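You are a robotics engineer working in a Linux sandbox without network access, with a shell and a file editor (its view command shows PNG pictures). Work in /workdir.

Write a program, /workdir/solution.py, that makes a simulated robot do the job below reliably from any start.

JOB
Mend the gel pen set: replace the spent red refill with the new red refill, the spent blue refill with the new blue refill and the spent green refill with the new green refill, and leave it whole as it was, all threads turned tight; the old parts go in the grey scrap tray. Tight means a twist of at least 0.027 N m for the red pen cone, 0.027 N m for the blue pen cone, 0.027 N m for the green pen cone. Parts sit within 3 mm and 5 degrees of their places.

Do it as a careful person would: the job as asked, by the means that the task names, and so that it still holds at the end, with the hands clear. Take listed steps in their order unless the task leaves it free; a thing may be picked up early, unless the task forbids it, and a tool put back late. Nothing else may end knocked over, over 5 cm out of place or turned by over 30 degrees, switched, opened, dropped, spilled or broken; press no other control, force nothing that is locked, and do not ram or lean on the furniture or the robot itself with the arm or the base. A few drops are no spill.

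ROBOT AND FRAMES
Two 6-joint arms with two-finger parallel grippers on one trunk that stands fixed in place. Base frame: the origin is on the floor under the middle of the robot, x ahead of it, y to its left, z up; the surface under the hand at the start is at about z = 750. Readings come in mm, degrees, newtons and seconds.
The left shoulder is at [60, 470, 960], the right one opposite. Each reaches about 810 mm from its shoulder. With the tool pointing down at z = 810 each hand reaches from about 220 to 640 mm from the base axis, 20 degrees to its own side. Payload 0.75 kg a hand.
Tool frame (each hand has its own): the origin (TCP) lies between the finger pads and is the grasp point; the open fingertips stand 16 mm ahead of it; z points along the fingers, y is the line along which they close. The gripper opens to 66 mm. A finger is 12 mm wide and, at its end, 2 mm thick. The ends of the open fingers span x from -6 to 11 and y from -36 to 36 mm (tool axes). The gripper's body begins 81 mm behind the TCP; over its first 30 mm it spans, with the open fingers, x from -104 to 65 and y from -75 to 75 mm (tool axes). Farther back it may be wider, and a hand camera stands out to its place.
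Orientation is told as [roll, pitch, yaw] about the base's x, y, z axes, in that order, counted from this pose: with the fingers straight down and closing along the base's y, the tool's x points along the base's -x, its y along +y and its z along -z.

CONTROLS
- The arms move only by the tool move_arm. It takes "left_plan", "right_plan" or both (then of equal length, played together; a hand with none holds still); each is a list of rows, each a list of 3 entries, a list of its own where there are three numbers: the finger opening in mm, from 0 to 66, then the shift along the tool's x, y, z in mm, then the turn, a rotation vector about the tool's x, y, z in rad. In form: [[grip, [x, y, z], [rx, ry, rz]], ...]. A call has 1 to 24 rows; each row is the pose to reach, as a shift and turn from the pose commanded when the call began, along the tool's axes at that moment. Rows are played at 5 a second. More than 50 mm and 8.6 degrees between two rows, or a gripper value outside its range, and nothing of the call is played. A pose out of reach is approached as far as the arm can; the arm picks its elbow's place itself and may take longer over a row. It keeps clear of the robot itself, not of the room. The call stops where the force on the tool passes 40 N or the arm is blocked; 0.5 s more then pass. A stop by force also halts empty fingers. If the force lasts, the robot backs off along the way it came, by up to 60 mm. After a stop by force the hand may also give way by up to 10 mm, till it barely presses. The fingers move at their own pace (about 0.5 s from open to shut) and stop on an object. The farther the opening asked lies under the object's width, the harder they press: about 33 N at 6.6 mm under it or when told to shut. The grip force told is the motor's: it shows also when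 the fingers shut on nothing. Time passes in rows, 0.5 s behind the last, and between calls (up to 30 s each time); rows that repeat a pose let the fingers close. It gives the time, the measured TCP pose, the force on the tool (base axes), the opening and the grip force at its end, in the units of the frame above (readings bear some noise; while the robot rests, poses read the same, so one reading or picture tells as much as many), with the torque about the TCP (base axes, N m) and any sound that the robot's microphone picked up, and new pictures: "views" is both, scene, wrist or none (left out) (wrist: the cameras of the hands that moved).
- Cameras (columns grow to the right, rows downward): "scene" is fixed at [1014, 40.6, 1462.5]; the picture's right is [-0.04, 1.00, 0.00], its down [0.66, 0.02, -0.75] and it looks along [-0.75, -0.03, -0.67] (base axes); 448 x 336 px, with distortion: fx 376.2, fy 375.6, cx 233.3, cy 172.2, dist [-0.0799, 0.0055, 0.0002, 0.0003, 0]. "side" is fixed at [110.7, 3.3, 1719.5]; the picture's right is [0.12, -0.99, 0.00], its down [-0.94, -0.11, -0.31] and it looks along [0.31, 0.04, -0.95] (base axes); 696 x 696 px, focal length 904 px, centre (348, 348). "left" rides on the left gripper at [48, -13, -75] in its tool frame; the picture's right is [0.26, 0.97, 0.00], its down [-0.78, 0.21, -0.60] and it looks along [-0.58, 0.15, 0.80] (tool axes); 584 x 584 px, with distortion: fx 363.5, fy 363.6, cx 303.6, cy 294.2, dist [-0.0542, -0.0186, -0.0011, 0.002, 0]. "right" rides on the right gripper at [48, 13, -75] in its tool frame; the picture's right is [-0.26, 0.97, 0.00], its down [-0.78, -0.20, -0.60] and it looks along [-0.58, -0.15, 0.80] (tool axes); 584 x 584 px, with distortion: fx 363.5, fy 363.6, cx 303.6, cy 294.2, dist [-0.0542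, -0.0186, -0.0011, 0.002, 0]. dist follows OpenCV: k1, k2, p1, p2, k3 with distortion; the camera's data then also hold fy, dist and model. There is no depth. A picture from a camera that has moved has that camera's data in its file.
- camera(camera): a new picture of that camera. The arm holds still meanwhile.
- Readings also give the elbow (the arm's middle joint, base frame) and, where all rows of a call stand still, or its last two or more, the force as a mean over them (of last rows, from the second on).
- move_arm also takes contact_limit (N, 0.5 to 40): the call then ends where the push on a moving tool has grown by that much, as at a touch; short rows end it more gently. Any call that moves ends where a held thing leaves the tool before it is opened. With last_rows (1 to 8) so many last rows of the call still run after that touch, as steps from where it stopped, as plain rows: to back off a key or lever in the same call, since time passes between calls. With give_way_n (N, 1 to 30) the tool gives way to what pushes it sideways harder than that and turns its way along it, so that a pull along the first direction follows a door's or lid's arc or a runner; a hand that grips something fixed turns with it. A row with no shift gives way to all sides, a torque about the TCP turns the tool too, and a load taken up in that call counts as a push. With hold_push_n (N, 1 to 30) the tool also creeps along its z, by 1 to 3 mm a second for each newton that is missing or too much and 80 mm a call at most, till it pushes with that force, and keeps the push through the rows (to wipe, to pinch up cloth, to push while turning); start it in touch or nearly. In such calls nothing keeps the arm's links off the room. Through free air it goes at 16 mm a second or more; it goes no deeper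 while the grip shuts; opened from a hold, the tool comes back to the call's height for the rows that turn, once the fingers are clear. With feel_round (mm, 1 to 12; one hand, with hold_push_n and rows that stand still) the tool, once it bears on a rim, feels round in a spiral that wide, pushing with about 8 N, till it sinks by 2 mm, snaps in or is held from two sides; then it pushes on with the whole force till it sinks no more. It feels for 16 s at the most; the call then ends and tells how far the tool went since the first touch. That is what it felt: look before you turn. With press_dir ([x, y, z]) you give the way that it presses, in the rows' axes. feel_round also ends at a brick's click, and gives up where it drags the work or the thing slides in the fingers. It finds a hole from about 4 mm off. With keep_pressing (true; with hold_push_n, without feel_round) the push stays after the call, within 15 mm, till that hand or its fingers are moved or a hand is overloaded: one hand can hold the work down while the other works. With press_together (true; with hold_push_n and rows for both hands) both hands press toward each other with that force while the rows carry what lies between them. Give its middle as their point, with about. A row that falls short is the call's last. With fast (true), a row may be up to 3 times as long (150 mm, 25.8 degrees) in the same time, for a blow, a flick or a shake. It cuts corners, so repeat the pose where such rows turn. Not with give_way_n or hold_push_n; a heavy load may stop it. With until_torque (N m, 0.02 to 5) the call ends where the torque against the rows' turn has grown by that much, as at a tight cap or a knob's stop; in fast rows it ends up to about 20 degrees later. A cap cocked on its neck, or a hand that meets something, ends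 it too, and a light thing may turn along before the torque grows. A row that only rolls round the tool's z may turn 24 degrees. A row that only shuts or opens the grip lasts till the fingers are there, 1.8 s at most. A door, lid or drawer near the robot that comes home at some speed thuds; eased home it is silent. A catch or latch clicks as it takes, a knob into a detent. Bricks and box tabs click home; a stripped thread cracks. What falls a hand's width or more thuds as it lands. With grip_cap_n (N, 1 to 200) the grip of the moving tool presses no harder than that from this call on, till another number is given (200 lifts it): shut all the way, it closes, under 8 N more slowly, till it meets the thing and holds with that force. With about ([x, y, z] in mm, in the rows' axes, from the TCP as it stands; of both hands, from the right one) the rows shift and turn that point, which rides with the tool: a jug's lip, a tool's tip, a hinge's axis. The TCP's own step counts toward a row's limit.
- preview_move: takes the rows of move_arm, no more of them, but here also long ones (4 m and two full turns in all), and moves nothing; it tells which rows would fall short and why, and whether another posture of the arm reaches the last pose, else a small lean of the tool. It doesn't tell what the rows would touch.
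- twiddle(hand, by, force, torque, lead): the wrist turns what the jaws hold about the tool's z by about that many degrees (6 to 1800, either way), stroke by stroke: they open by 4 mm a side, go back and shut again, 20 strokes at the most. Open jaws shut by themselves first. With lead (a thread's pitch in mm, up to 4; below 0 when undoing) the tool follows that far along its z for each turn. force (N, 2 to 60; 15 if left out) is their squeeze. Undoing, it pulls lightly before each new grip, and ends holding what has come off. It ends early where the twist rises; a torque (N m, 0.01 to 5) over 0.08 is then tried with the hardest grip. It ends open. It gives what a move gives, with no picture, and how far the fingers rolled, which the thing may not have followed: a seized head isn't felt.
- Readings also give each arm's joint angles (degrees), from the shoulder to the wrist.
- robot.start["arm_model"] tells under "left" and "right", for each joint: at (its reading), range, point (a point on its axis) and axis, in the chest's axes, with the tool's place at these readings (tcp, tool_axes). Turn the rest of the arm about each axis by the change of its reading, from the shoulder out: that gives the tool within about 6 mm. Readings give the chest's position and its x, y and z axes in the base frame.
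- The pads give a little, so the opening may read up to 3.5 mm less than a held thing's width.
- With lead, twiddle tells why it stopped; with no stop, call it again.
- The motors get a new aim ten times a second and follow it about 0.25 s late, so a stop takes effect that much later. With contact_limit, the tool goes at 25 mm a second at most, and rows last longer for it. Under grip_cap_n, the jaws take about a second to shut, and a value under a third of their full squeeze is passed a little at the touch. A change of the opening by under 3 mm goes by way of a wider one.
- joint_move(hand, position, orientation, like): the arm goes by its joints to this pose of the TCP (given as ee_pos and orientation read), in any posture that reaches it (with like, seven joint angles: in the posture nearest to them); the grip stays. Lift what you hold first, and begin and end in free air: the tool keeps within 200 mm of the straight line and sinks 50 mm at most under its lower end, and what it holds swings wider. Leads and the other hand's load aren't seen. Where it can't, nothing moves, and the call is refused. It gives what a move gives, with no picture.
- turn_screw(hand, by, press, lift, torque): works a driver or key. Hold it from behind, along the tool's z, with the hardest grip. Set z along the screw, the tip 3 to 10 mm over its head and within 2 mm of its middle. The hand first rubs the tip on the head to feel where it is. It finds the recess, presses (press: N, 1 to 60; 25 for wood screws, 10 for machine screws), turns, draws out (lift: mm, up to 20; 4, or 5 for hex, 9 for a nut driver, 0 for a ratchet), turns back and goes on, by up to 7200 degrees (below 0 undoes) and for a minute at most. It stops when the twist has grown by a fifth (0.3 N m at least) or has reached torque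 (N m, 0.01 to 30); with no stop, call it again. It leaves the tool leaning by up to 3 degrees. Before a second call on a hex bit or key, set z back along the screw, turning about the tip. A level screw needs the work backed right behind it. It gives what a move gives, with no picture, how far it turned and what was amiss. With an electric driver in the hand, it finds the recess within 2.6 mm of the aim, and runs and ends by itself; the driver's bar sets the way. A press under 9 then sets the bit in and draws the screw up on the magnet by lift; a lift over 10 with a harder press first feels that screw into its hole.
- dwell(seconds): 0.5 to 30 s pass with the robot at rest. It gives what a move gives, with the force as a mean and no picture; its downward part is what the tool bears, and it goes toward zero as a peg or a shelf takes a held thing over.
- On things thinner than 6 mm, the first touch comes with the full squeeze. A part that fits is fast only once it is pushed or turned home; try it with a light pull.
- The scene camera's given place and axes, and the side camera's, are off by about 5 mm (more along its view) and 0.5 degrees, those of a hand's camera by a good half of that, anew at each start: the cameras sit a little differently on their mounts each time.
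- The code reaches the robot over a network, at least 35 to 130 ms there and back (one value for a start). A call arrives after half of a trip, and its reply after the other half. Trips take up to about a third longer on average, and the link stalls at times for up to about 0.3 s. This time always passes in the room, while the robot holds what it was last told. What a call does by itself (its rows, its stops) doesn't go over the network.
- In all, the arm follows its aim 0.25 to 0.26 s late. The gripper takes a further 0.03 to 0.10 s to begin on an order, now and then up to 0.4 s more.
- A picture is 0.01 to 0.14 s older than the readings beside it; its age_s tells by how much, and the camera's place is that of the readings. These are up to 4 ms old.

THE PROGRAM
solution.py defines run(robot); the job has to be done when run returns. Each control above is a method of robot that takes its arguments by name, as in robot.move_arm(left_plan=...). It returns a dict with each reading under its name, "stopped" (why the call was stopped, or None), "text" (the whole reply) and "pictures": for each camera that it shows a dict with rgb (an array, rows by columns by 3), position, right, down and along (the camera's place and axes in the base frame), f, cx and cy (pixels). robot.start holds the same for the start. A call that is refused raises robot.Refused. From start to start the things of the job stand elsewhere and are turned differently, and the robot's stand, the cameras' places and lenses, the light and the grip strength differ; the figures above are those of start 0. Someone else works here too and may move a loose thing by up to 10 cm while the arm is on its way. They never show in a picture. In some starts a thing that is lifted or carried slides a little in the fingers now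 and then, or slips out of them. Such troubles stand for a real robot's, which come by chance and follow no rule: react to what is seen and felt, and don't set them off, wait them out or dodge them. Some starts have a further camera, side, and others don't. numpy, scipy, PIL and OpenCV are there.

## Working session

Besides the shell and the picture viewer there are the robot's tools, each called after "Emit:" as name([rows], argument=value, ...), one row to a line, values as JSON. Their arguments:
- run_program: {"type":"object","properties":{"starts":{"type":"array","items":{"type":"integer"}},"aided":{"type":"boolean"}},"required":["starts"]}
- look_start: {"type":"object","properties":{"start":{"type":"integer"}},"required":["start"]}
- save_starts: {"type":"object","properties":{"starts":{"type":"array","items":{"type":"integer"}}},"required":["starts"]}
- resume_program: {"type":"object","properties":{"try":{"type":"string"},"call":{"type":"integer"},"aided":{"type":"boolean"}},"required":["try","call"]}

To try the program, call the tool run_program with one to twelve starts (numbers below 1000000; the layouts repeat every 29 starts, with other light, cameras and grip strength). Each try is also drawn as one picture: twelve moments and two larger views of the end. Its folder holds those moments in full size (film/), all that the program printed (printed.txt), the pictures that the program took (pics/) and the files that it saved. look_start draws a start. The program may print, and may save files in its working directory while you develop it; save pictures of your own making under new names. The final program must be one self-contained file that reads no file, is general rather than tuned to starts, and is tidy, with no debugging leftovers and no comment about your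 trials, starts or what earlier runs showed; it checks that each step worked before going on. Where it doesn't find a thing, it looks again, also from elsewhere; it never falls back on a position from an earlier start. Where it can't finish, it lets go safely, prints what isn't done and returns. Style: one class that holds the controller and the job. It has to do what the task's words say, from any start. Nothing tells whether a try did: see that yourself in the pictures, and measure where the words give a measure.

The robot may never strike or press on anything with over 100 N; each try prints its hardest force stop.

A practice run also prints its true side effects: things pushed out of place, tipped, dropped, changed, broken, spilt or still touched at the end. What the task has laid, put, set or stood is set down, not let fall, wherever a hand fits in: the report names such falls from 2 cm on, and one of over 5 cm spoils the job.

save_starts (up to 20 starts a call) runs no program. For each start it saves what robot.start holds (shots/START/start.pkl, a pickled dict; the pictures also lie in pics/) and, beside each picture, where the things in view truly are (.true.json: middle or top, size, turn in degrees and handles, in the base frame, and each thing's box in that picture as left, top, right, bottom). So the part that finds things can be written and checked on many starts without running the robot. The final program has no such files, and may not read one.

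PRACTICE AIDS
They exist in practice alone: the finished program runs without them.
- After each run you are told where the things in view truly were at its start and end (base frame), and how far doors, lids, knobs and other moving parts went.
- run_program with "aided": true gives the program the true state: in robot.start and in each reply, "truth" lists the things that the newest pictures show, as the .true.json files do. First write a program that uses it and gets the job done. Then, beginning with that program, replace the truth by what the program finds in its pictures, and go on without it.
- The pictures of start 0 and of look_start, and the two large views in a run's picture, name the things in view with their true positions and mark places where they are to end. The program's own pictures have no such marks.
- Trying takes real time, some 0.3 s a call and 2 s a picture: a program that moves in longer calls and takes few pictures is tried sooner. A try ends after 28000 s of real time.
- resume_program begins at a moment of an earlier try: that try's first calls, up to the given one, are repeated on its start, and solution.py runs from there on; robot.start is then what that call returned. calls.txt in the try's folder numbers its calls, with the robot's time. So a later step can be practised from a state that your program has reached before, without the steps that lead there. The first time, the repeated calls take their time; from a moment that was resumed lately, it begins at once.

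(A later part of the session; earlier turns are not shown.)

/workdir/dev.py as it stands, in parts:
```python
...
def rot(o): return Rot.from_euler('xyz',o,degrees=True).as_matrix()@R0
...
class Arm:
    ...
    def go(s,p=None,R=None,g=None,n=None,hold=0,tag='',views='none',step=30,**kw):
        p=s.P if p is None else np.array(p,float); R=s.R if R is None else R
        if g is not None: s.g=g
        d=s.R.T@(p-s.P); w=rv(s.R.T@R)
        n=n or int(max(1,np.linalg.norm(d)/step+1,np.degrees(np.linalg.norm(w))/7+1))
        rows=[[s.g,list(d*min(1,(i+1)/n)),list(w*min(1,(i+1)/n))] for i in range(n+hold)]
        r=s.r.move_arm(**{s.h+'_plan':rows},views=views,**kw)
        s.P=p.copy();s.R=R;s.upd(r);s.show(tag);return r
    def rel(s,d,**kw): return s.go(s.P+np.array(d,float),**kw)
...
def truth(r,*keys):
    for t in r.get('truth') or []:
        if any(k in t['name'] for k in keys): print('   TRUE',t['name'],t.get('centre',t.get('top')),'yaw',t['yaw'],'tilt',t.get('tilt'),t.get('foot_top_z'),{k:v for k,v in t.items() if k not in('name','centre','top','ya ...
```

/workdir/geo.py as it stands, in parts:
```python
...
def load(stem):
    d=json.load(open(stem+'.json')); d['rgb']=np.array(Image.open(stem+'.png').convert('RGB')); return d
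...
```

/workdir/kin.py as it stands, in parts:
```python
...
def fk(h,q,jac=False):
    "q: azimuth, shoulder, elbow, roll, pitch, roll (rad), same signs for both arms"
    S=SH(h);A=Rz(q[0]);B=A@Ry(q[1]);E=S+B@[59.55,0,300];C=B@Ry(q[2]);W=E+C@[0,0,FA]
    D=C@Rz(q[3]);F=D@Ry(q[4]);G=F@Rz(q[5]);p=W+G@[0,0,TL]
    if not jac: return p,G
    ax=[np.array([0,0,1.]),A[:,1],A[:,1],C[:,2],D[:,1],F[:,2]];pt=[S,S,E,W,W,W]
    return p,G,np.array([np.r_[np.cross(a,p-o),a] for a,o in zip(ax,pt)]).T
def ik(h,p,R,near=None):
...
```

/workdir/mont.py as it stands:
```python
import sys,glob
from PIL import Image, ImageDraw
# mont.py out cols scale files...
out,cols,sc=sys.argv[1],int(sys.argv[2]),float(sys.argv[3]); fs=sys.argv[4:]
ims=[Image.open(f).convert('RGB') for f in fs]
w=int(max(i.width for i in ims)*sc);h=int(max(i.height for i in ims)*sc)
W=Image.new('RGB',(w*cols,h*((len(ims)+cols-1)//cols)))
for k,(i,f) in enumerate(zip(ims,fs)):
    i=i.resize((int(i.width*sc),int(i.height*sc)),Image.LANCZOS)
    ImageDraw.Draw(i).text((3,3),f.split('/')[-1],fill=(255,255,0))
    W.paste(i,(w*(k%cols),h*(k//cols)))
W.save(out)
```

```bash
cd /workdir; cat > q.py <<'E'
from kin import *; from dev import *
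import pickle,glob,sys
log=pickle.load(open(sorted(glob.glob('runs/*/log.pkl'))[-1],'rb'))
last=None
for i,e in enumerate(log):
    qc=ik('left',e['P'],e['R']);q=ik('left',e['p'],e['Rm']);J=fk('left',q,True)[2];tau=J.T@np.r_[e['f']/1000,e['T']]
    e.update(qc=np.degrees(qc),qm=np.degrees(q),tau=tau)
n=len(log)//2
for part in(log[:n],log[n:]):
    print(part[0]['qc'])
    for j in range(6):
        L=[e for e in part if e['tag']==f'j{j}']
        print(j,'cmd',np.array([e['qc'][j]-part[0]['qc'][j] for e in L]))
        print('  err',np.array([e['qm'][j]-e['qc'][j] for e in L]))
        print('  tau',np.array([e['tau'][j] for e in L]))
    prev=None
    for e in part:
        if e['tag'] in('rand','hold') : print(e['tag'],e['qc']-prev['qm'],e['qm']-e['qc'],e['tau'])
        prev=e
E
python3 q.py
```

```text
[-41.82  32.11  58.41   0.    89.48 -41.82]
0 cmd [ 0.15  0.3   0.45  0.6   0.75  0.9   1.05  1.2   1.05  0.9   0.75  0.6   0.45  0.3   0.15  0.   -0.15 -0.3  -0.45 -0.6   0.  ]
  err [-0.08 -0.23 -0.31 -0.23 -0.17 -0.25 -0.21 -0.2  -0.05  0.1   0.16  0.15  0.14  0.15  0.19  0.13  0.12  0.13  0.16  0.1  -0.22]
  tau [ 0.08 -0.45 -0.33  0.12  0.21 -0.26 -0.33 -0.14  0.24  0.16  0.07  0.06  0.24 -0.28 -0.2  -0.07 -0.02 -0.07  0.3   0.   -0.3 ]
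1 cmd [ 0.1  0.2  0.3  0.4  0.5  0.6  0.7  0.8  0.7  0.6  0.5  0.4  0.3  0.2  0.1  0.  -0.1 -0.2 -0.3 -0.4  0. ]
  err [-0.01  0.   -0.03 -0.17 -0.18 -0.29 -0.35 -0.19 -0.    0.1   0.2   0.26  0.37  0.47  0.71  0.79  0.87  0.9   0.93  1.03  0.65]
  tau [-0.78  1.47  1.19 -0.8  -1.77 -1.62 -1.35  0.78 -0.09 -0.43 -0.02  1.17  1.27  1.6  -0.85  0.1   0.41  0.77  1.79  1.74 -0.76]
2 cmd [ 0.25  0.5   0.75  1.    1.25  1.5   1.75  2.    1.75  1.5   1.25  1.    0.75  0.5   0.25 -0.   -0.25 -0.5  -0.75 -1.   -0.  ]
  err [-0.31 -0.24 -0.41 -0.14 -0.41  0.1  -0.21 -0.3  -0.05 -0.46 -0.16 -0.27 -0.27 -0.49 -0.87 -0.01 -0.26 -0.03  0.01 -0.06 -0.78]
  tau [-0.98  0.12 -2.64  0.23 -1.75  0.97  1.05 -2.46  1.41  2.54 -0.07  2.26 -0.23  2.22  1.1   0.36 -1.32  1.02  1.92  2.64 -1.83]
3 cmd [ 0.4  0.8  1.2  1.6  2.   2.4  2.8  3.2  2.8  2.4  2.   1.6  1.2  0.8  0.4  0.  -0.4 -0.8 -1.2 -1.6  0. ]
  err [-0.25 -0.01  0.01 -0.16 -0.01 -0.33 -0.24 -0.14  0.26  0.09  0.49  0.18 -0.05  0.35  0.18 -0.06  0.34  0.18  0.01  0.41  0.02]
  tau [-0.15 -0.07 -0.03 -0.14 -0.25 -0.12 -0.2  -0.03  0.13  0.09  0.22 -0.05  0.07  0.19  0.13  0.06 -0.07  0.05  0.22  0.16 -0.  ]
4 cmd [ 0.25  0.5   0.75  1.    1.25  1.5   1.75  2.    1.75  1.5   1.25  1.    0.75  0.5   0.25  0.   -0.25 -0.5  -0.75 -1.    0.  ]
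  err [-0.01  0.45  0.2  -0.    0.28  0.03  0.2  -0.08  0.17  0.43  0.71  0.17  0.3   0.71  0.18  0.41  0.64  0.68  0.34  0.64 -0.14]
  tau [-1.61  1.12 -0.29 -1.29  0.22 -0.62 -0.08  0.01 -0.01  0.8   1.7  -0.42  1.12  1.76 -1.31 -0.85  0.38  1.27 -1.16  1.9  -0.4 ]
5 cmd [ 0.5  1.   1.5  2.   2.5  3.   3.5  4.   3.5  3.   2.5  2.   1.5  1.   0.5  0.  -0.5 -1.  -1.5 -2.   0. ]
  err [-0.34 -0.14 -0.14 -0.14 -0.34 -0.14 -0.24 -0.31  0.19  0.29  0.29  0.39  0.29  0.09  0.29  0.39  0.09  0.29  0.1   0.3  -0.3 ]
  tau [-0.01 -0.05 -0.    0.01 -0.04 -0.01 -0.02  0.02 -0.01  0.02  0.03  0.05 -0.01  0.02  0.02  0.01  0.03 -0.01  0.03  0.06 -0.04]
rand [ 0.13 -0.47  1.42  0.28 -0.94  1.03] [-0.15  0.53 -0.81 -0.05  0.48 -0.15] [-0.29 -0.19 -0.05 -0.21 -0.02 -0.02]
hold [ 0.15 -0.53  0.81  0.05 -0.48  0.15] [-0.15  0.53 -0.81 -0.05  0.48 -0.15] [ 0.29  0.23  0.2   0.03 -0.02  0.01]
hold [ 0.15 -0.53  0.81  0.05 -0.48  0.15] [-0.14  0.51 -0.78 -0.05  0.47 -0.14] [ 0.3   0.22  0.16  0.   -0.05  0.  ]
rand [ 1.32  0.57 -1.91 -2.69 -0.64 -0.5 ] [-0.16 -0.11 -0.17  0.17  0.28  0.08] [-0.04  1.15  3.42  0.15  2.48  0.03]
rand [-3.47 -1.06 -0.92  0.9  -0.12 -0.79] [ 0.2   1.06  0.19 -0.13  0.14  0.13] [-0.1   1.87  0.84 -0.13 -0.24 -0.02]
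rand [ 2.54  0.2   2.04  4.33 -0.39  1.2 ] [-0.   -0.23 -0.49 -0.18  0.17 -0.07] [ 0.33 -0.23  0.83  0.06  0.87  0.01]
rand [ 0.49 -0.72 -0.74 -4.39  0.24 -0.19] [-0.17  0.79 -0.43  0.12  0.43  0.1 ] [-0.15  0.9   1.11  0.05  0.57  0.01]
rand [-1.74 -1.1   1.6   2.81  0.91  0.17] [ 0.24  1.05 -1.   -0.21  0.41  0.11] [ 0.   -0.91 -2.52 -0.07 -2.01  0.03]
hold [-0.24 -1.05  1.    0.21 -0.41 -0.11] [ 0.23  0.99 -0.9  -0.21  0.37  0.11] [ 0.03 -0.82 -2.23 -0.07 -1.78 -0.04]
hold [-0.23 -0.99  0.9   0.21 -0.37 -0.11] [ 0.19  1.   -0.92 -0.13  0.45  0.07] [ 0.26 -0.74 -1.94  0.03 -1.55 -0.03]
rand [ 0.16 -0.92  2.81  2.04 -3.4   2.25] [-0.14  0.92 -0.61 -0.19  0.33 -0.07] [-0.11 -0.41 -2.01 -0.01 -1.56 -0.  ]
rand [ 2.14 -0.01 -0.43 -3.43  5.11  0.97] [-0.1  -0.03  0.14  0.02 -0.13  0.1 ] [ 0.02  1.58  3.21  0.12  1.96 -0.  ]
rand [ 0.55  0.56  0.04 -1.81 -2.79 -2.7 ] [-0.12 -0.19 -0.19  0.08  0.17  0.11] [ 0.07 -0.7   0.11  0.09  0.6  -0.04]
rand [-2.97 -0.73  0.33  3.73 -2.53 -2.74] [ 0.12  0.8  -0.42 -0.06  0.34 -0.  ] [-0.18 -0.45 -1.61 -0.13 -1.11 -0.01]
rand [ 0.73 -2.36  3.04 -2.32  2.69  0.81] [-0.3   1.41 -0.45  0.23 -0.14 -0.24] [-0.07 -0.43 -3.76  0.02 -3.27 -0.04]
hold [ 0.3  -1.41  0.45 -0.23  0.14  0.24] [-0.23  1.27 -0.25  0.16 -0.27 -0.17] [ 0.21 -0.44 -3.3   0.14 -2.82 -0.01]
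hold [ 0.23 -1.27  0.25 -0.16  0.27  0.17] [-0.22  1.3  -0.36  0.16 -0.19 -0.15] [ 0.11 -0.01 -3.05  0.1  -2.81 -0.02]
rand [ 2.24  1.19 -1.85 -3.58 -0.37  2.04] [-0.08 -0.24  0.2  -0.04  0.26  0.09] [-0.08  1.04  3.16  0.16  2.47 -0.01]
rand [-0.5  -1.7   2.17  1.81 -1.69  0.41] [ 0.16  1.65 -0.87 -0.15  0.53  0.02] [-0.39 -0.33 -3.87 -0.34 -3.18  0.  ]
rand [-1.11  0.97 -2.4   1.52  0.04 -4.08] [ 0.2  -0.21  0.12 -0.26 -0.08  0.38] [-0.1   1.18  3.22 -0.05  2.2   0.02]
rand [-1.52 -1.16  0.66  4.11 -0.67  5.18] [ 0.15  1.17 -0.56 -0.18  0.25 -0.02] [-0.47 -0.64 -3.15 -0.19 -2.44  0.01]
rand [ 0.84 -0.23 -1.47 -3.88  1.76 -1.29] [-0.12  0.22  0.01  0.12  0.03  0.14] [-0.04  1.5   2.92  0.08  1.79 -0.01]
hold [ 0.12 -0.22 -0.01 -0.12 -0.03 -0.14] [-0.15  0.19  0.03  0.18 -0.03  0.12] [-0.28  0.97  2.33  0.    1.57  0.05]
hold [ 0.15 -0.19 -0.03 -0.18  0.03 -0.12] [-0.15  0.22 -0.05  0.18  0.02  0.12] [-0.18  0.8   2.02 -0.01  1.36  0.04]
rand [ 0.6  -2.38 -1.77 -1.51  0.49 -0.2 ] [-0.17  1.86 -0.54  0.2   0.48  0.13] [ 0.12  1.76  0.56  0.17 -0.56 -0.  ]
rand [-0.16 -2.35  4.97  0.04 -2.91 -0.87] [ 0.17  1.48 -0.61 -0.09  0.39  0.32] [ 0.18 -0.67 -4.14 -0.03 -3.32  0.05]
rand [-2.26 -0.02 -2.3   2.87  0.88 -1.16] [ 0.2   0.02  0.12 -0.34  0.02  0.15] [ 0.15  1.33  3.11 -0.05  2.06 -0.  ]
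rand [ 2.74 -1.16  3.89  1.57  1.82  1.77] [-0.08  1.19 -0.45 -0.31 -0.07  0.05] [-0.1  -0.42 -3.28 -0.09 -2.8   0.03]
rand [ 0.17  0.42 -2.24 -3.99 -1.88 -3.92] [-0.19 -0.11 -0.08  0.27  0.6   0.05] [-0.14  1.01  3.33  0.13  2.68  0.04]
hold [ 0.19  0.11  0.08 -0.27 -0.6  -0.05] [-0.18 -0.18  0.02  0.27  0.43  0.06] [0.   1.15 3.08 0.17 2.35 0.04]
hold [ 0.18  0.18 -0.02 -0.27 -0.43 -0.06] [-0.18 -0.11 -0.1   0.27  0.48  0.05] [-0.51  0.84  2.73 -0.08  2.21 -0.01]
rand [-2.03 -0.48 -1.19  0.53 -2.3   2.02] [ 0.07  0.55  0.01 -0.08 -0.01 -0.02] [ 0.35  0.63 -0.41  0.07 -0.62  0.01]
rand [1.71 0.51 1.1  4.22 4.9  1.79] [-0.13 -0.02 -1.04 -0.35  0.21 -0.01] [-0.18 -1.28 -0.77 -0.15 -0.14 -0.02]
rand [-2.59 -0.07  1.75 -0.88 -2.27 -1.53] [ 0.13  0.05 -0.66  0.03  0.45  0.02] [-0.25 -0.5  -0.07 -0.03  0.28  0.01]
rand [ 2.55 -1.63 -3.82 -1.1  -2.8   1.37] [-0.14  1.6  -0.28  0.2   0.54  0.09] [ 0.11  1.27 -0.74  0.08 -1.28 -0.01]
rand [-0.47 -1.16  2.38 -1.01  1.04 -5.22] [ 0.03  1.06 -0.42  0.24 -0.2   0.12] [-0.14 -0.21 -2.64  0.01 -2.49  0.01]
hold [-0.03 -1.06  0.42 -0.24  0.2  -0.12] [ 0.02  1.04 -0.42  0.24 -0.18  0.11] [-0.29 -0.36 -2.37 -0.04 -2.15  0.02]
hold [-0.02 -1.04  0.42 -0.24  0.18 -0.11] [ 0.02  0.99 -0.37  0.24 -0.18  0.1 ] [ 0.17 -0.08 -2.04  0.1  -2.    0.02]
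rand [ 0.57 -1.18 -0.31 -4.01  1.23  2.27] [-0.22  1.14  0.05  0.26  0.04 -0.06] [-0.11  1.38  0.82  0.09 -0.14 -0.01]
rand [-0.61 -1.27  5.95  4.44 -0.89 -2.32] [ 0.12  1.17 -0.54 -0.22  0.26  0.26] [-0.12 -0.75 -3.4  -0.11 -2.53  0.01]
rand [ 2.06 -0.02 -0.96  0.42  1.4   3.45] [-0.1   0.    0.02 -0.07  0.05 -0.29] [-0.09  1.56  3.05 -0.04  1.78 -0.01]
rand [-0.93 -1.07 -5.1   2.03 -5.76 -0.93] [ 0.08  1.03 -0.26 -0.36  0.59  0.26] [-0.52  1.56  1.42 -0.28  0.66  0.  ]
[-49.86  14.41  93.61   5.86  32.22  -8.68]
0 cmd [ 0.15  0.3   0.45  0.6   0.75  0.9   1.05  1.2   1.05  0.9   0.75  0.6   0.45  0.3   0.15  0.   -0.15 -0.3  -0.45 -0.6   0.  ]
  err [-0.15 -0.22 -0.22 -0.3  -0.28 -0.18 -0.31 -0.17  0.    0.04  0.05  0.02  0.05  0.02  0.03  0.16  0.17  0.05  0.21  0.16 -0.27]
  tau [-0.53 -0.3  -0.42  0.08 -0.29 -0.25 -0.04 -0.24 -0.39  0.32  0.14  0.19  0.27 -0.27  0.34  0.24 -0.48 -0.01 -0.04  0.24  0.14]
1 cmd [ 0.1  0.2  0.3  0.4  0.5  0.6  0.7  0.8  0.7  0.6  0.5  0.4  0.3  0.2  0.1  0.  -0.1 -0.2 -0.3 -0.4  0. ]
  err [ 0.65  0.54  0.42  0.38  0.26  0.16  0.07 -0.06  0.02  0.12  0.19  0.3   0.4   0.5   0.58  0.65  0.74  0.81  0.89  0.95  0.57]
  tau [ 0.74  0.52  0.11  0.89  0.03 -0.36 -0.56 -0.78 -0.69 -0.41  0.42  0.16  0.94  1.04  0.21  0.81  1.31  0.97  1.33  1.94  0.75]
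2 cmd [ 0.25  0.5   0.75  1.    1.25  1.5   1.75  2.    1.75  1.5   1.25  1.    0.75  0.5   0.25  0.   -0.25 -0.5  -0.75 -1.    0.  ]
  err [-0.3  -0.32 -0.27 -0.19 -0.37 -0.36 -0.29 -0.23  0.07  0.31  0.35  0.58  0.39  0.19  0.19  0.37  0.33  0.22  0.35  0.01 -0.55]
  tau [-0.82 -2.33 -1.93 -1.66 -0.94 -1.84 -1.87 -0.47 -1.33  0.38  0.26  1.14 -0.19  2.02  2.47  0.87  2.1   0.53  2.07  1.8  -1.73]
3 cmd [ 0.4  0.8  1.2  1.6  2.   2.4  2.8  3.2  2.8  2.4  2.   1.6  1.2  0.8  0.4 -0.  -0.4 -0.8 -1.2 -1.6 -0. ]
  err [-0.15 -0.27 -0.85 -0.31 -0.73 -0.2  -0.53 -0.77 -0.37  0.33  0.64  0.5   0.21  0.7   0.28  0.55  0.44 -0.14  0.23 -0.15 -0.14]
  tau [ 0.01 -0.05 -0.05 -0.09 -0.01 -0.04  0.08 -0.01 -0.23  0.06  0.05 -0.01  0.04 -0.01  0.09  0.08  0.1  -0.    0.13 -0.04 -0.11]
4 cmd [ 0.25  0.5   0.75  1.    1.25  1.5   1.75  2.    1.75  1.5   1.25  1.    0.75  0.5   0.25  0.   -0.25 -0.5  -0.75 -1.    0.  ]
  err [-0.06 -0.39  0.17 -0.05  0.03 -0.23  0.27  0.02  0.29  0.32  0.17  0.09  0.36  0.26  0.55  0.23  0.1   0.38  0.51  0.45 -0.07]
  tau [-0.61 -0.97  0.39 -0.09 -0.44 -0.76 -0.06 -0.04 -0.11  0.51 -0.32 -0.05  0.08  0.27  0.58  0.1  -0.3   0.53  1.22  0.56 -0.2 ]
5 cmd [ 0.5  1.   1.5  2.   2.5  3.   3.5  4.   3.5  3.   2.5  2.   1.5  1.   0.5  0.  -0.5 -1.  -1.5 -2.   0. ]
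  err [-0.34  0.19 -0.09 -0.12 -0.42 -0.11 -0.23  0.07  0.12  0.24  0.34  0.15  0.24  0.3   0.58  0.86  1.08  0.18  0.68  1.14  0.45]
  tau [-0.04 -0.04 -0.09 -0.06 -0.07  0.07 -0.04  0.08  0.05  0.06  0.06  0.04  0.09  0.07  0.07  0.07  0.04 -0.04 -0.07  0.04 -0.1 ]
rand [-0.27 -1.22  1.27  0.08 -0.91  0.59] [ 0.17  1.22 -0.44  0.02  0.17  0.13] [ 0.71  0.81 -2.72  0.33 -1.61  0.11]
hold [-0.17 -1.22  0.44 -0.02 -0.17 -0.13] [ 0.17  1.19 -0.42  0.01  0.19  0.13] [-0.04  0.47 -2.73  0.13 -1.59  0.06]
hold [-0.17 -1.19  0.42 -0.01 -0.19 -0.13] [ 0.15  1.14 -0.39  0.03  0.21  0.11] [-0.38  0.9  -1.91  0.04 -1.22  0.06]
rand [-0.43  1.29 -0.13 -0.57 -3.22 -3.77] [ 0.13 -0.46  0.22  0.48  0.47 -0.1 ] [-0.52 -0.88  1.02 -0.01  0.87  0.07]
rand [ 1.43 -0.98 -1.49  3.75  0.85  1.55] [-0.01  1.01  0.08  0.01  0.3   0.06] [ 0.33  2.17  1.6  -0.1   0.41 -0.09]
rand [-1.55 -0.37 -0.84 -4.53 -0.95  2.57] [ 0.28  0.3   0.34 -0.08  0.29  0.22] [0.4  1.58 2.32 0.08 1.22 0.04]
rand [ 1.   -1.37  1.32 -1.27  1.97  1.08] [-0.06  1.27 -0.6  -0.17  0.14  0.29] [ 0.    0.25 -3.13  0.11 -2.05  0.05]
rand [-0.61  1.52 -1.3   3.91  0.41 -1.91] [ 0.17 -0.33  0.38  0.04 -0.06 -0.03] [-0.07  0.38  2.42 -0.15  1.21 -0.05]
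hold [-0.17  0.33 -0.38 -0.04  0.06  0.03] [ 0.16 -0.3   0.3   0.03 -0.   -0.03] [-0.07 -0.16  1.91 -0.07  1.04 -0.01]
hold [-0.16  0.3  -0.3  -0.03  0.    0.03] [ 0.16 -0.27  0.23  0.03  0.03 -0.04] [ 0.25 -0.19  1.76 -0.09  0.97 -0.06]
rand [-0.3  -2.6  -0.39  4.94  0.2  -5.13] [ 0.28  1.17  0.37 -0.28 -0.07  0.28] [ 0.11  2.74  1.49 -0.13  0.19 -0.04]
rand [-0.92  0.07  0.36 -3.13  2.23  3.45] [ 0.27 -0.14 -0.25  0.1   0.12 -0.17] [ 0.16 -0.03  0.25  0.13 -0.    0.08]
rand [-0.1  -1.54 -0.15 -5.77  0.29  3.66] [ 0.1   1.21  0.15 -0.01 -0.05  0.04] [-0.15  1.84 -0.37  0.05 -0.69  0.08]
rand [-0.88 -1.39 -2.29  1.03 -8.57 -5.5 ] [ 0.17  1.27  0.15 -0.04  0.21  0.17] [ 0.51  2.35  0.29  0.09 -0.11  0.01]
rand [ 2.38 -0.43  5.09  0.99  9.53  2.52] [-0.04  0.27 -0.25 -0.17 -0.16  0.28] [-0.25 -0.26 -1.43  0.03 -0.95  0.04]
hold [ 0.04 -0.27  0.25  0.17  0.16 -0.28] [-0.05  0.25 -0.18 -0.1  -0.1   0.3 ] [-0.8   0.07 -1.08 -0.08 -0.81  0.05]
hold [ 0.05 -0.25  0.18  0.1   0.1  -0.3 ] [-0.07  0.31 -0.24 -0.11  0.    0.29] [ 0.12 -0.29 -1.44  0.13 -0.92  0.05]
rand [-1.61  2.59 -2.12 -1.35 -3.12 -0.77] [ 0.19 -0.31  0.15  0.23  0.56  0.17] [ 0.53 -0.05  2.07  0.19  1.39  0.1 ]
rand [ 1.26 -3.17  2.11  3.92 -2.3   0.23] [-0.15  1.3  -0.51  0.12  0.45 -0.02] [-0.18  0.41 -2.83 -0.02 -1.63 -0.05]
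rand [-1.75  1.96 -2.51 -2.73 -1.24 -1.  ] [ 0.12 -0.38  0.72  0.49 -0.21 -0.08] [ 0.02  0.4   2.49 -0.06  1.53 -0.01]
rand [ 0.7  -1.2  -0.53  0.04 -0.49 -0.88] [-0.17  1.24  0.18  0.43  0.32 -0.14] [-0.54  1.5  -0.14 -0.16 -0.27 -0.05]
rand [ 2.93 -0.97 -0.52 -2.73  0.56  1.76] [-0.    0.86  0.38 -0.27  0.11  0.24] [-0.32  2.7   2.27 -0.01  0.64  0.06]
hold [ 0.   -0.86 -0.38  0.27 -0.11 -0.24] [ 0.04  0.88  0.21 -0.46  0.25  0.52] [-0.61  2.1   1.56 -0.05  0.37  0.06]
hold [-0.04 -0.88 -0.21  0.46 -0.25 -0.52] [-0.    0.83  0.19 -0.39  0.23  0.43] [-0.31  2.34  1.61  0.04  0.36  0.09]
rand [-2.72 -2.62 -1.2   5.91  2.63 -1.13] [ 0.28  1.24  0.41 -0.34 -0.38  0.54] [ 0.32  3.04  1.49 -0.08  0.09 -0.06]
rand [-0.53 -1.03 -3.71 -2.27 -2.67 -1.8 ] [ 0.19  0.93  0.41 -0.17  0.42  0.31] [0.18 2.35 1.68 0.01 0.64 0.01]
rand [-0.61  0.34  3.12 -2.93  3.    3.2 ] [-0.02 -0.25 -0.37  0.24 -0.17 -0.21] [-0.09 -1.07 -1.01  0.06 -0.54  0.04]
rand [-0.3   0.08  2.13  3.24 -3.64  0.37] [ 0.2  -0.07 -0.32 -0.16  0.2   0.22] [ 0.36 -1.7  -2.04  0.03 -0.69 -0.08]
rand [ 1.97  0.15  2.02 -7.98  2.84 -1.93] [-0.09 -0.17 -0.32 -0.06 -0.19  0.59] [-0.24 -0.81 -1.14  0.02 -0.59  0.06]
hold [ 0.09  0.17  0.32  0.06  0.19 -0.59] [-0.09 -0.14 -0.26 -0.1  -0.18  0.61] [-0.26 -0.78 -1.05  0.03 -0.55  0.06]
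hold [ 0.09  0.14  0.26  0.1   0.18 -0.61] [-0.07 -0.12 -0.26 -0.14 -0.11  0.65] [-0.57 -0.88 -0.97 -0.05 -0.47  0.06]
rand [-1.28 -1.14 -0.75  8.51 -0.94 -1.52] [ 0.28  1.12  0.4  -0.57  0.15  0.6 ] [ 0.2   2.14  0.97 -0.07  0.26 -0.08]
rand [ 1.1  -1.59  1.55  0.1  -1.24 -0.25] [-0.15  1.19 -0.19  0.18 -0.22 -0.  ] [-0.61  1.49 -1.2  -0.09 -1.09  0.  ]
rand [-2.    0.59 -1.17 -1.65 -0.38  1.19] [ 0.04 -0.32  0.34  0.33  0.33 -0.37] [-0.54 -0.27  2.03 -0.04  1.37  0.09]
rand [ 1.84 -0.47 -0.2   0.03  2.01 -0.82] [-0.11  0.46  0.15 -0.18 -0.06  0.16] [ 0.16  1.    1.23 -0.02  0.42 -0.03]
rand [-0.55 -1.86  0.3   0.47  0.64 -0.26] [ 0.24  1.24 -0.2  -0.22 -0.09  0.22] [ 0.2   1.52 -1.23 -0.01 -1.19 -0.06]
hold [-0.24 -1.24  0.2   0.22  0.09 -0.22] [ 0.23  1.21 -0.21 -0.21 -0.06  0.2 ] [ 0.28  1.11 -1.54  0.04 -1.3  -0.04]
hold [-0.23 -1.21  0.21  0.21  0.06 -0.2 ] [ 0.25  1.15 -0.18 -0.35 -0.03  0.41] [ 0.14  1.71 -0.76 -0.   -0.95 -0.04]
rand [-0.22 -0.72  1.27 -2.6  -2.76  0.74] [ 0.14  0.68 -0.35 -0.23  0.2   0.55] [-0.08 -0.07 -2.25  0.05 -1.16  0.02]
rand [ 1.    0.67 -2.52  0.79  1.5  -1.06] [-0.08 -0.3   0.25 -0.3   0.12  0.5 ] [ 0.01  0.59  2.81 -0.05  1.41 -0.02]
rand [ 0.31  0.64 -2.82  7.21 -0.53 -2.21] [-0.02 -0.29  0.32 -0.56  0.14  0.35] [ 0.25  0.48  2.72 -0.13  1.48 -0.07]
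rand [-0.19 -0.39  2.01 -3.05  2.34  3.4 ] [ 0.21  0.39 -0.51  0.2   0.02 -0.08] [ 0.02 -0.11 -1.47  0.12 -1.03  0.07]
```

```bash
cd /workdir; cat > solution.py <<'E'
import sys; sys.path.insert(0,'/workdir')
from dev import *
from kin import *
def run(robot):
    L=Arm(robot,'left'); Rr=Arm(robot,'right')
    L.go([300,200,900],rot([0,20,0]),views='wrist')
    for g in(40,20,10,0): L.go(g=g,hold=3,views='wrist')
    Rr.go([300,-100,900],rot([0,20,0]),views='wrist')
    for g in(40,20,10,0): Rr.go(g=g,hold=3,views='wrist')
    # look at the left fingers with the right camera
    L.go([330,100,1000],rot([0,0,0]),g=20)
    Rr.go([330,-40,1050],rot([0,0,0]),g=66)
    Rr.go([330,20,1040],rot([0,-50,90]),views='wrist',n=20)
    L.go(R=rot([0,0,-90]),views='both')
    r=robot.camera(camera='right')
    L.go(R=rot([0,0,-45]))
    r=robot.camera(camera='right')
E
```

```text
(no output)
```

Emit:
run_program(starts=[0], aided=true)

```text
start 0: the program ran to its end; ended at 30 s after 17 calls; force stops 0; side effects: none; picture: runs/006_start0/film.png
truly, at the start (base frame, mm): red pen barrel middle [460.0, 100.0, 827.0], turned -90.0 degrees; new red refill middle [400.0, 200.0, 823.0], turned -90.0 degrees; blue pen barrel middle [460.0, 30.0, 827.0], turned -90.0 degrees; new blue refill middle [400.0, 300.0, 823.0], turned -90.0 degrees; green pen barrel middle [460.0, -40.0, 827.0], turned -90.0 degrees; new green refill middle [400.0, 250.0, 823.0], turned -90.0 degrees; red pen cone middle [460.0, 100.0, 890.0], turned -90.0 degrees; red pen cap middle [460.0, 99.0, 897.0], turned -90.0 degrees; blue pen cone middle [460.0, 30.0, 890.0], turned -90.0 degrees; blue pen cap middle [460.0, 29.0, 897.0], turned -90.0 degrees; green pen cone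 middle [460.0, -40.0, 890.0], turned -90.0 degrees; green pen cap middle [460.0, -41.0, 897.0], turned -90.0 degrees; spent red refill middle [460.0, 100.0, 839.0], turned -90.0 degrees; spent blue refill middle [460.0, 30.0, 839.0], turned -90.0 degrees; spent green refill middle [460.0, -40.0, 839.0], turned -90.0 degrees; grey scrap tray top [390.0, -205.0, 763.0], turned -90.0 degrees
truly, at the end (base frame, mm): red pen barrel middle [460.0, 100.0, 827.0], turned -90.0 degrees; new red refill middle [400.0, 200.0, 823.0], turned -90.0 degrees; blue pen barrel middle [460.0, 30.0, 827.0], turned -90.0 degrees; new blue refill middle [400.0, 300.0, 823.0], turned -90.0 degrees; green pen barrel middle [460.0, -40.0, 827.0], turned -90.0 degrees; new green refill middle [400.0, 250.0, 823.0], turned -90.0 degrees; red pen cone middle [460.0, 100.0, 890.0], turned -90.0 degrees; red pen cap middle [460.0, 99.0, 897.0], turned -90.0 degrees; blue pen cone middle [460.0, 30.0, 890.0], turned -90.0 degrees; blue pen cap middle [460.0, 29.0, 897.0], turned -90.0 degrees; green pen cone middle [460.0, -40.0, 890.0], turned -90.0 degrees; green pen cap middle [460.0, -41.0, 897.0], turned -90.0 degrees; spent red refill middle [460.0, 100.0, 839.0], turned -90.0 degrees; spent blue refill middle [460.0, 30.0, 839.0], turned -90.0 degrees; spent green refill middle [460.0, -40.0, 839.0], turned -90.0 degrees; grey scrap tray top [390.0, -205.0, 763.0], turned -90.0 degrees
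.01 -0.05] w 39.9 0.1  {'left_mean force': [-0.37, -0.17, 2.94], 'right_mean force': [-0.93, -0.86, -0.89]}
           t   5.0 cmd [300. 200. 900.] p-cmd [ 1.7 -1.5  2.8] dR [-0.38 -0.6  -0.07] F [ 1.9 -1.5  2.8] T [ 0.1   0.21 -0.01] w 20.1 0.1  {'left_mean force': [1.19, -1.02, 2.87], 'right_mean force': [-1.06, -0.88, -0.64]}
           t   6.7 cmd [300. 200. 900.] p-cmd [ 1.3 -1.6  2.7] dR [-0.47 -0.5  -0.13] F [-1.9  1.3  0.8] T [-0.06 -0.25  0.03] w 9.7 0.1  {'left_mean force': [-1.58, 0.89, 1.18], 'right_mean force': [-0.7, -0.57, -0.56]}
           t   8.1 cmd [300. 200. 900.] p-cmd [ 1.3 -1.5  2.5] dR [-0.47 -0.5  -0.13] F [ 2.7 -1.8  2.9] T [ 0.12  0.18 -0.02] w 0.1 25.7  {'left_mean force': [1.23, -0.98, 1.99], 'right_mean force': [-0.61, -0.72, -0.54]}
           t   9.7 cmd [ 300. -100.  900.] p-cmd [2.1 1.2 5.8] dR [ 0.29 -0.9   0.4 ] F [1.3 1.2 3.5] T [-0.25  0.06  0.04] w 66.1 0.1  {}
           t  11.3 cmd [ 300. -100.  900.] p-cmd [1.4 1.7 4.8] dR [ 0.28 -0.7   0.3 ] F [-1.2 -0.1  2.1] T [-0.07 -0.08  0.08] w 39.9 0.0  {'left_mean force': [1.23, -0.86, 1.8], 'right_mean force': [-0.01, -0.37, 2.88]}
           t  13.0 cmd [ 300. -100.  900.] p-cmd [1.1 1.8 4.6] dR [ 0.38 -0.6   0.17] F [-0.9 -1.8  0.9] T [ 0.01 -0.14  0.04] w 20.1 0.0  {'left_mean force': [1.39, -1.03, 1.68], 'right_mean force': [-1.49, -1.32, 2.07]}
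           t  14.6 cmd [ 300. -100.  900.] p-cmd [0.8 1.  3.2] dR [ 0.09 -0.3   0.27] F [-2.5 -2.1  0.7] T [ 0.06 -0.15 -0.04] w 9.7 0.0  {'left_mean force': [0.97, -0.85, 1.6], 'right_mean force': [-3.0, -3.03, 0.74]}
           t  16.0 cmd [ 300. -100.  900.] p-cmd [0.8 1.  2.6] dR [ 0.19 -0.4   0.43] F [3.3 2.5 2.7] T [-0.24  0.13  0.05] w 0.0 26.3  {'left_mean force': [1.05, -0.44, 1.74], 'right_mean force': [1.98, 2.23, 1.88]}
           t  17.6 cmd [ 330.  100. 1000.] p-cmd [-1.7  1.1  0.1] dR [ 0.  -0.1  0.1] F [-5.4  7.4 -3. ] T [-0.2  -0.06  0.  ] w 20.0 0.1  {}
           t  19.4 cmd [ 330.  -40. 1050.] p-cmd [-0.7 -0.5  0.2] dR [0.1 0.2 0.1] F [ -8.2 -12.6  -6. ] T [ 0.18 -0.03  0.02] w 66.1 0.1  {}
           t  24.0 cmd [ 330.   20. 1040.] p-cmd [0.6 0.  6.4] dR [ 0.41 -0.89 -0.08] F [-0.2  0.3  2.6] T [ 0.07 -0.23 -0.17] w 66.1 0.0  {}
           t  27.3 cmd [ 330.  100. 1000.] p-cmd [0.6 1.1 1.1] dR [ 0.1 -0.1  0.2] F [-6.   6.4 -2.6] T [-0.25 -0.06  0.01] w 20.0 0.0  {}
           t  29.4 cmd [ 330.  100. 1000.] p-cmd [0.4 0.7 1.1] dR [ 0.14 -0.14 -0.4 ] F [-2.8  3.7 -1.6] T [ 0.05 -0.04 -0.02] w 20.0 0.0  {}
```

```bash
cd /workdir; D=runs/$(ls runs | tail -1); python3 mont.py m.png 4 0.8 $(ls $D/pics/*.png | grep -v "000_\|scene")
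```

```text
(no output)
```

View /workdir/m.png

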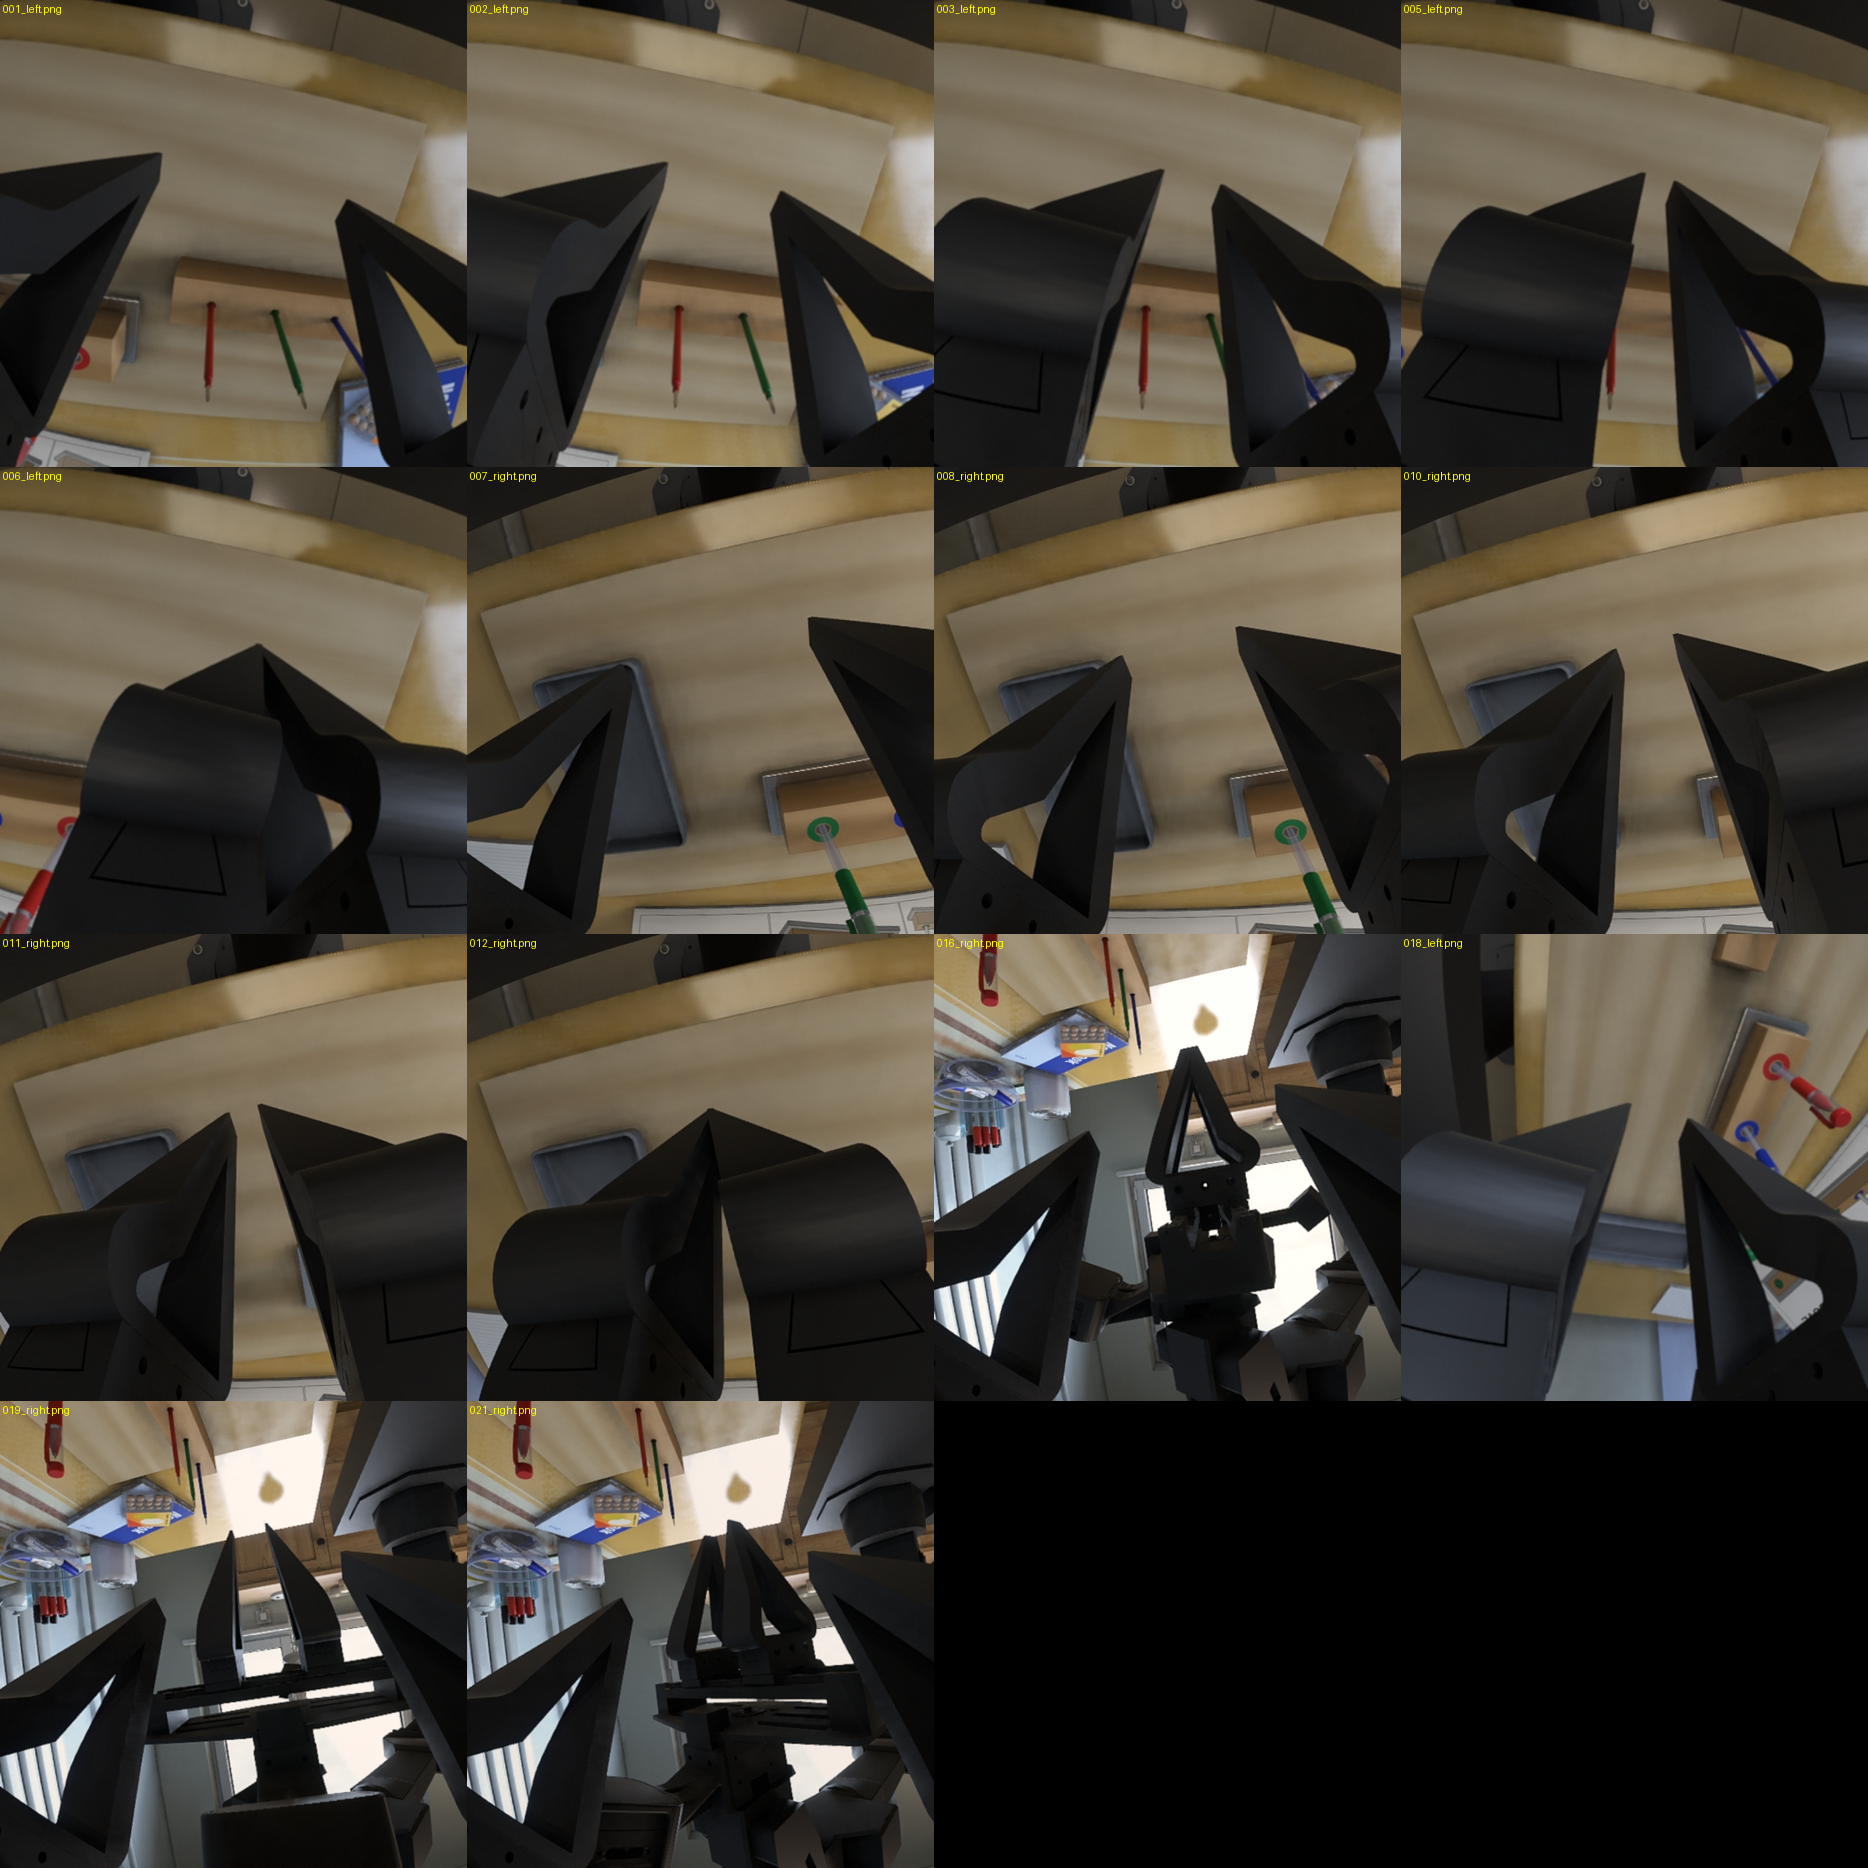

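```bash
cd /workdir; cat >> dev.py <<'E'
from kin import *
UP=np.radians([.18,.25,.4,.2,.1,.15]); DN=np.radians([.15,1.15,.25,.2,.35,.25])
def fine(A,p,R=None,n=5,tol=.5,**kw):
    "joint-space approach with dead-band compensation"
    p=np.array(p,float);R=A.Rt if R is None else R; A.Rt=R
    qt=ik(A.h,p,R)
    for i in range(n):
        q=ik(A.h,A.p,A.Rm); e=qt-q
        if i and np.linalg.norm(p-A.p)<tol: break
        qc=ik(A.h,A.P,A.R); lag=qc-q
        want=np.where(e>0,np.maximum(lag,UP),np.minimum(lag,-DN))
        qn=np.where(np.abs(e)>np.radians([.03,.05,.08,.15,.1,.2]),qt+want,qc)
        A.go(*fk(A.h,qn),tag='fine',hold=1,**kw)
        print('      err',A.p-p)
E
cat > solution.py <<'E'
import sys; sys.path.insert(0,'/workdir')
from dev import *
def run(robot):
    L=Arm(robot,'left')
    off=np.array([.4,3.5,-2.6])
    R=rot([-1.3,0.5,-88])
    L.go([460,100,960],R,g=30)
    fine(L,np.array([460,100,935])+off,R); robot.camera(camera='left')
    fine(L,np.array([460,100,915])+off,R); robot.camera(camera='left')
    r=L.go(g=0,hold=5,views='wrist',grip_cap_n=15); truth(r,'red pen','stand')
    for i in range(8):
        r=L.rel([0,0,4],views='wrist',tag='pull'); truth(r,'red pen','stand')
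    r=L.rel([0,0,30],views='both',tag='pull'); truth(r,'red','stand')
E
```

```text
(no output)
```

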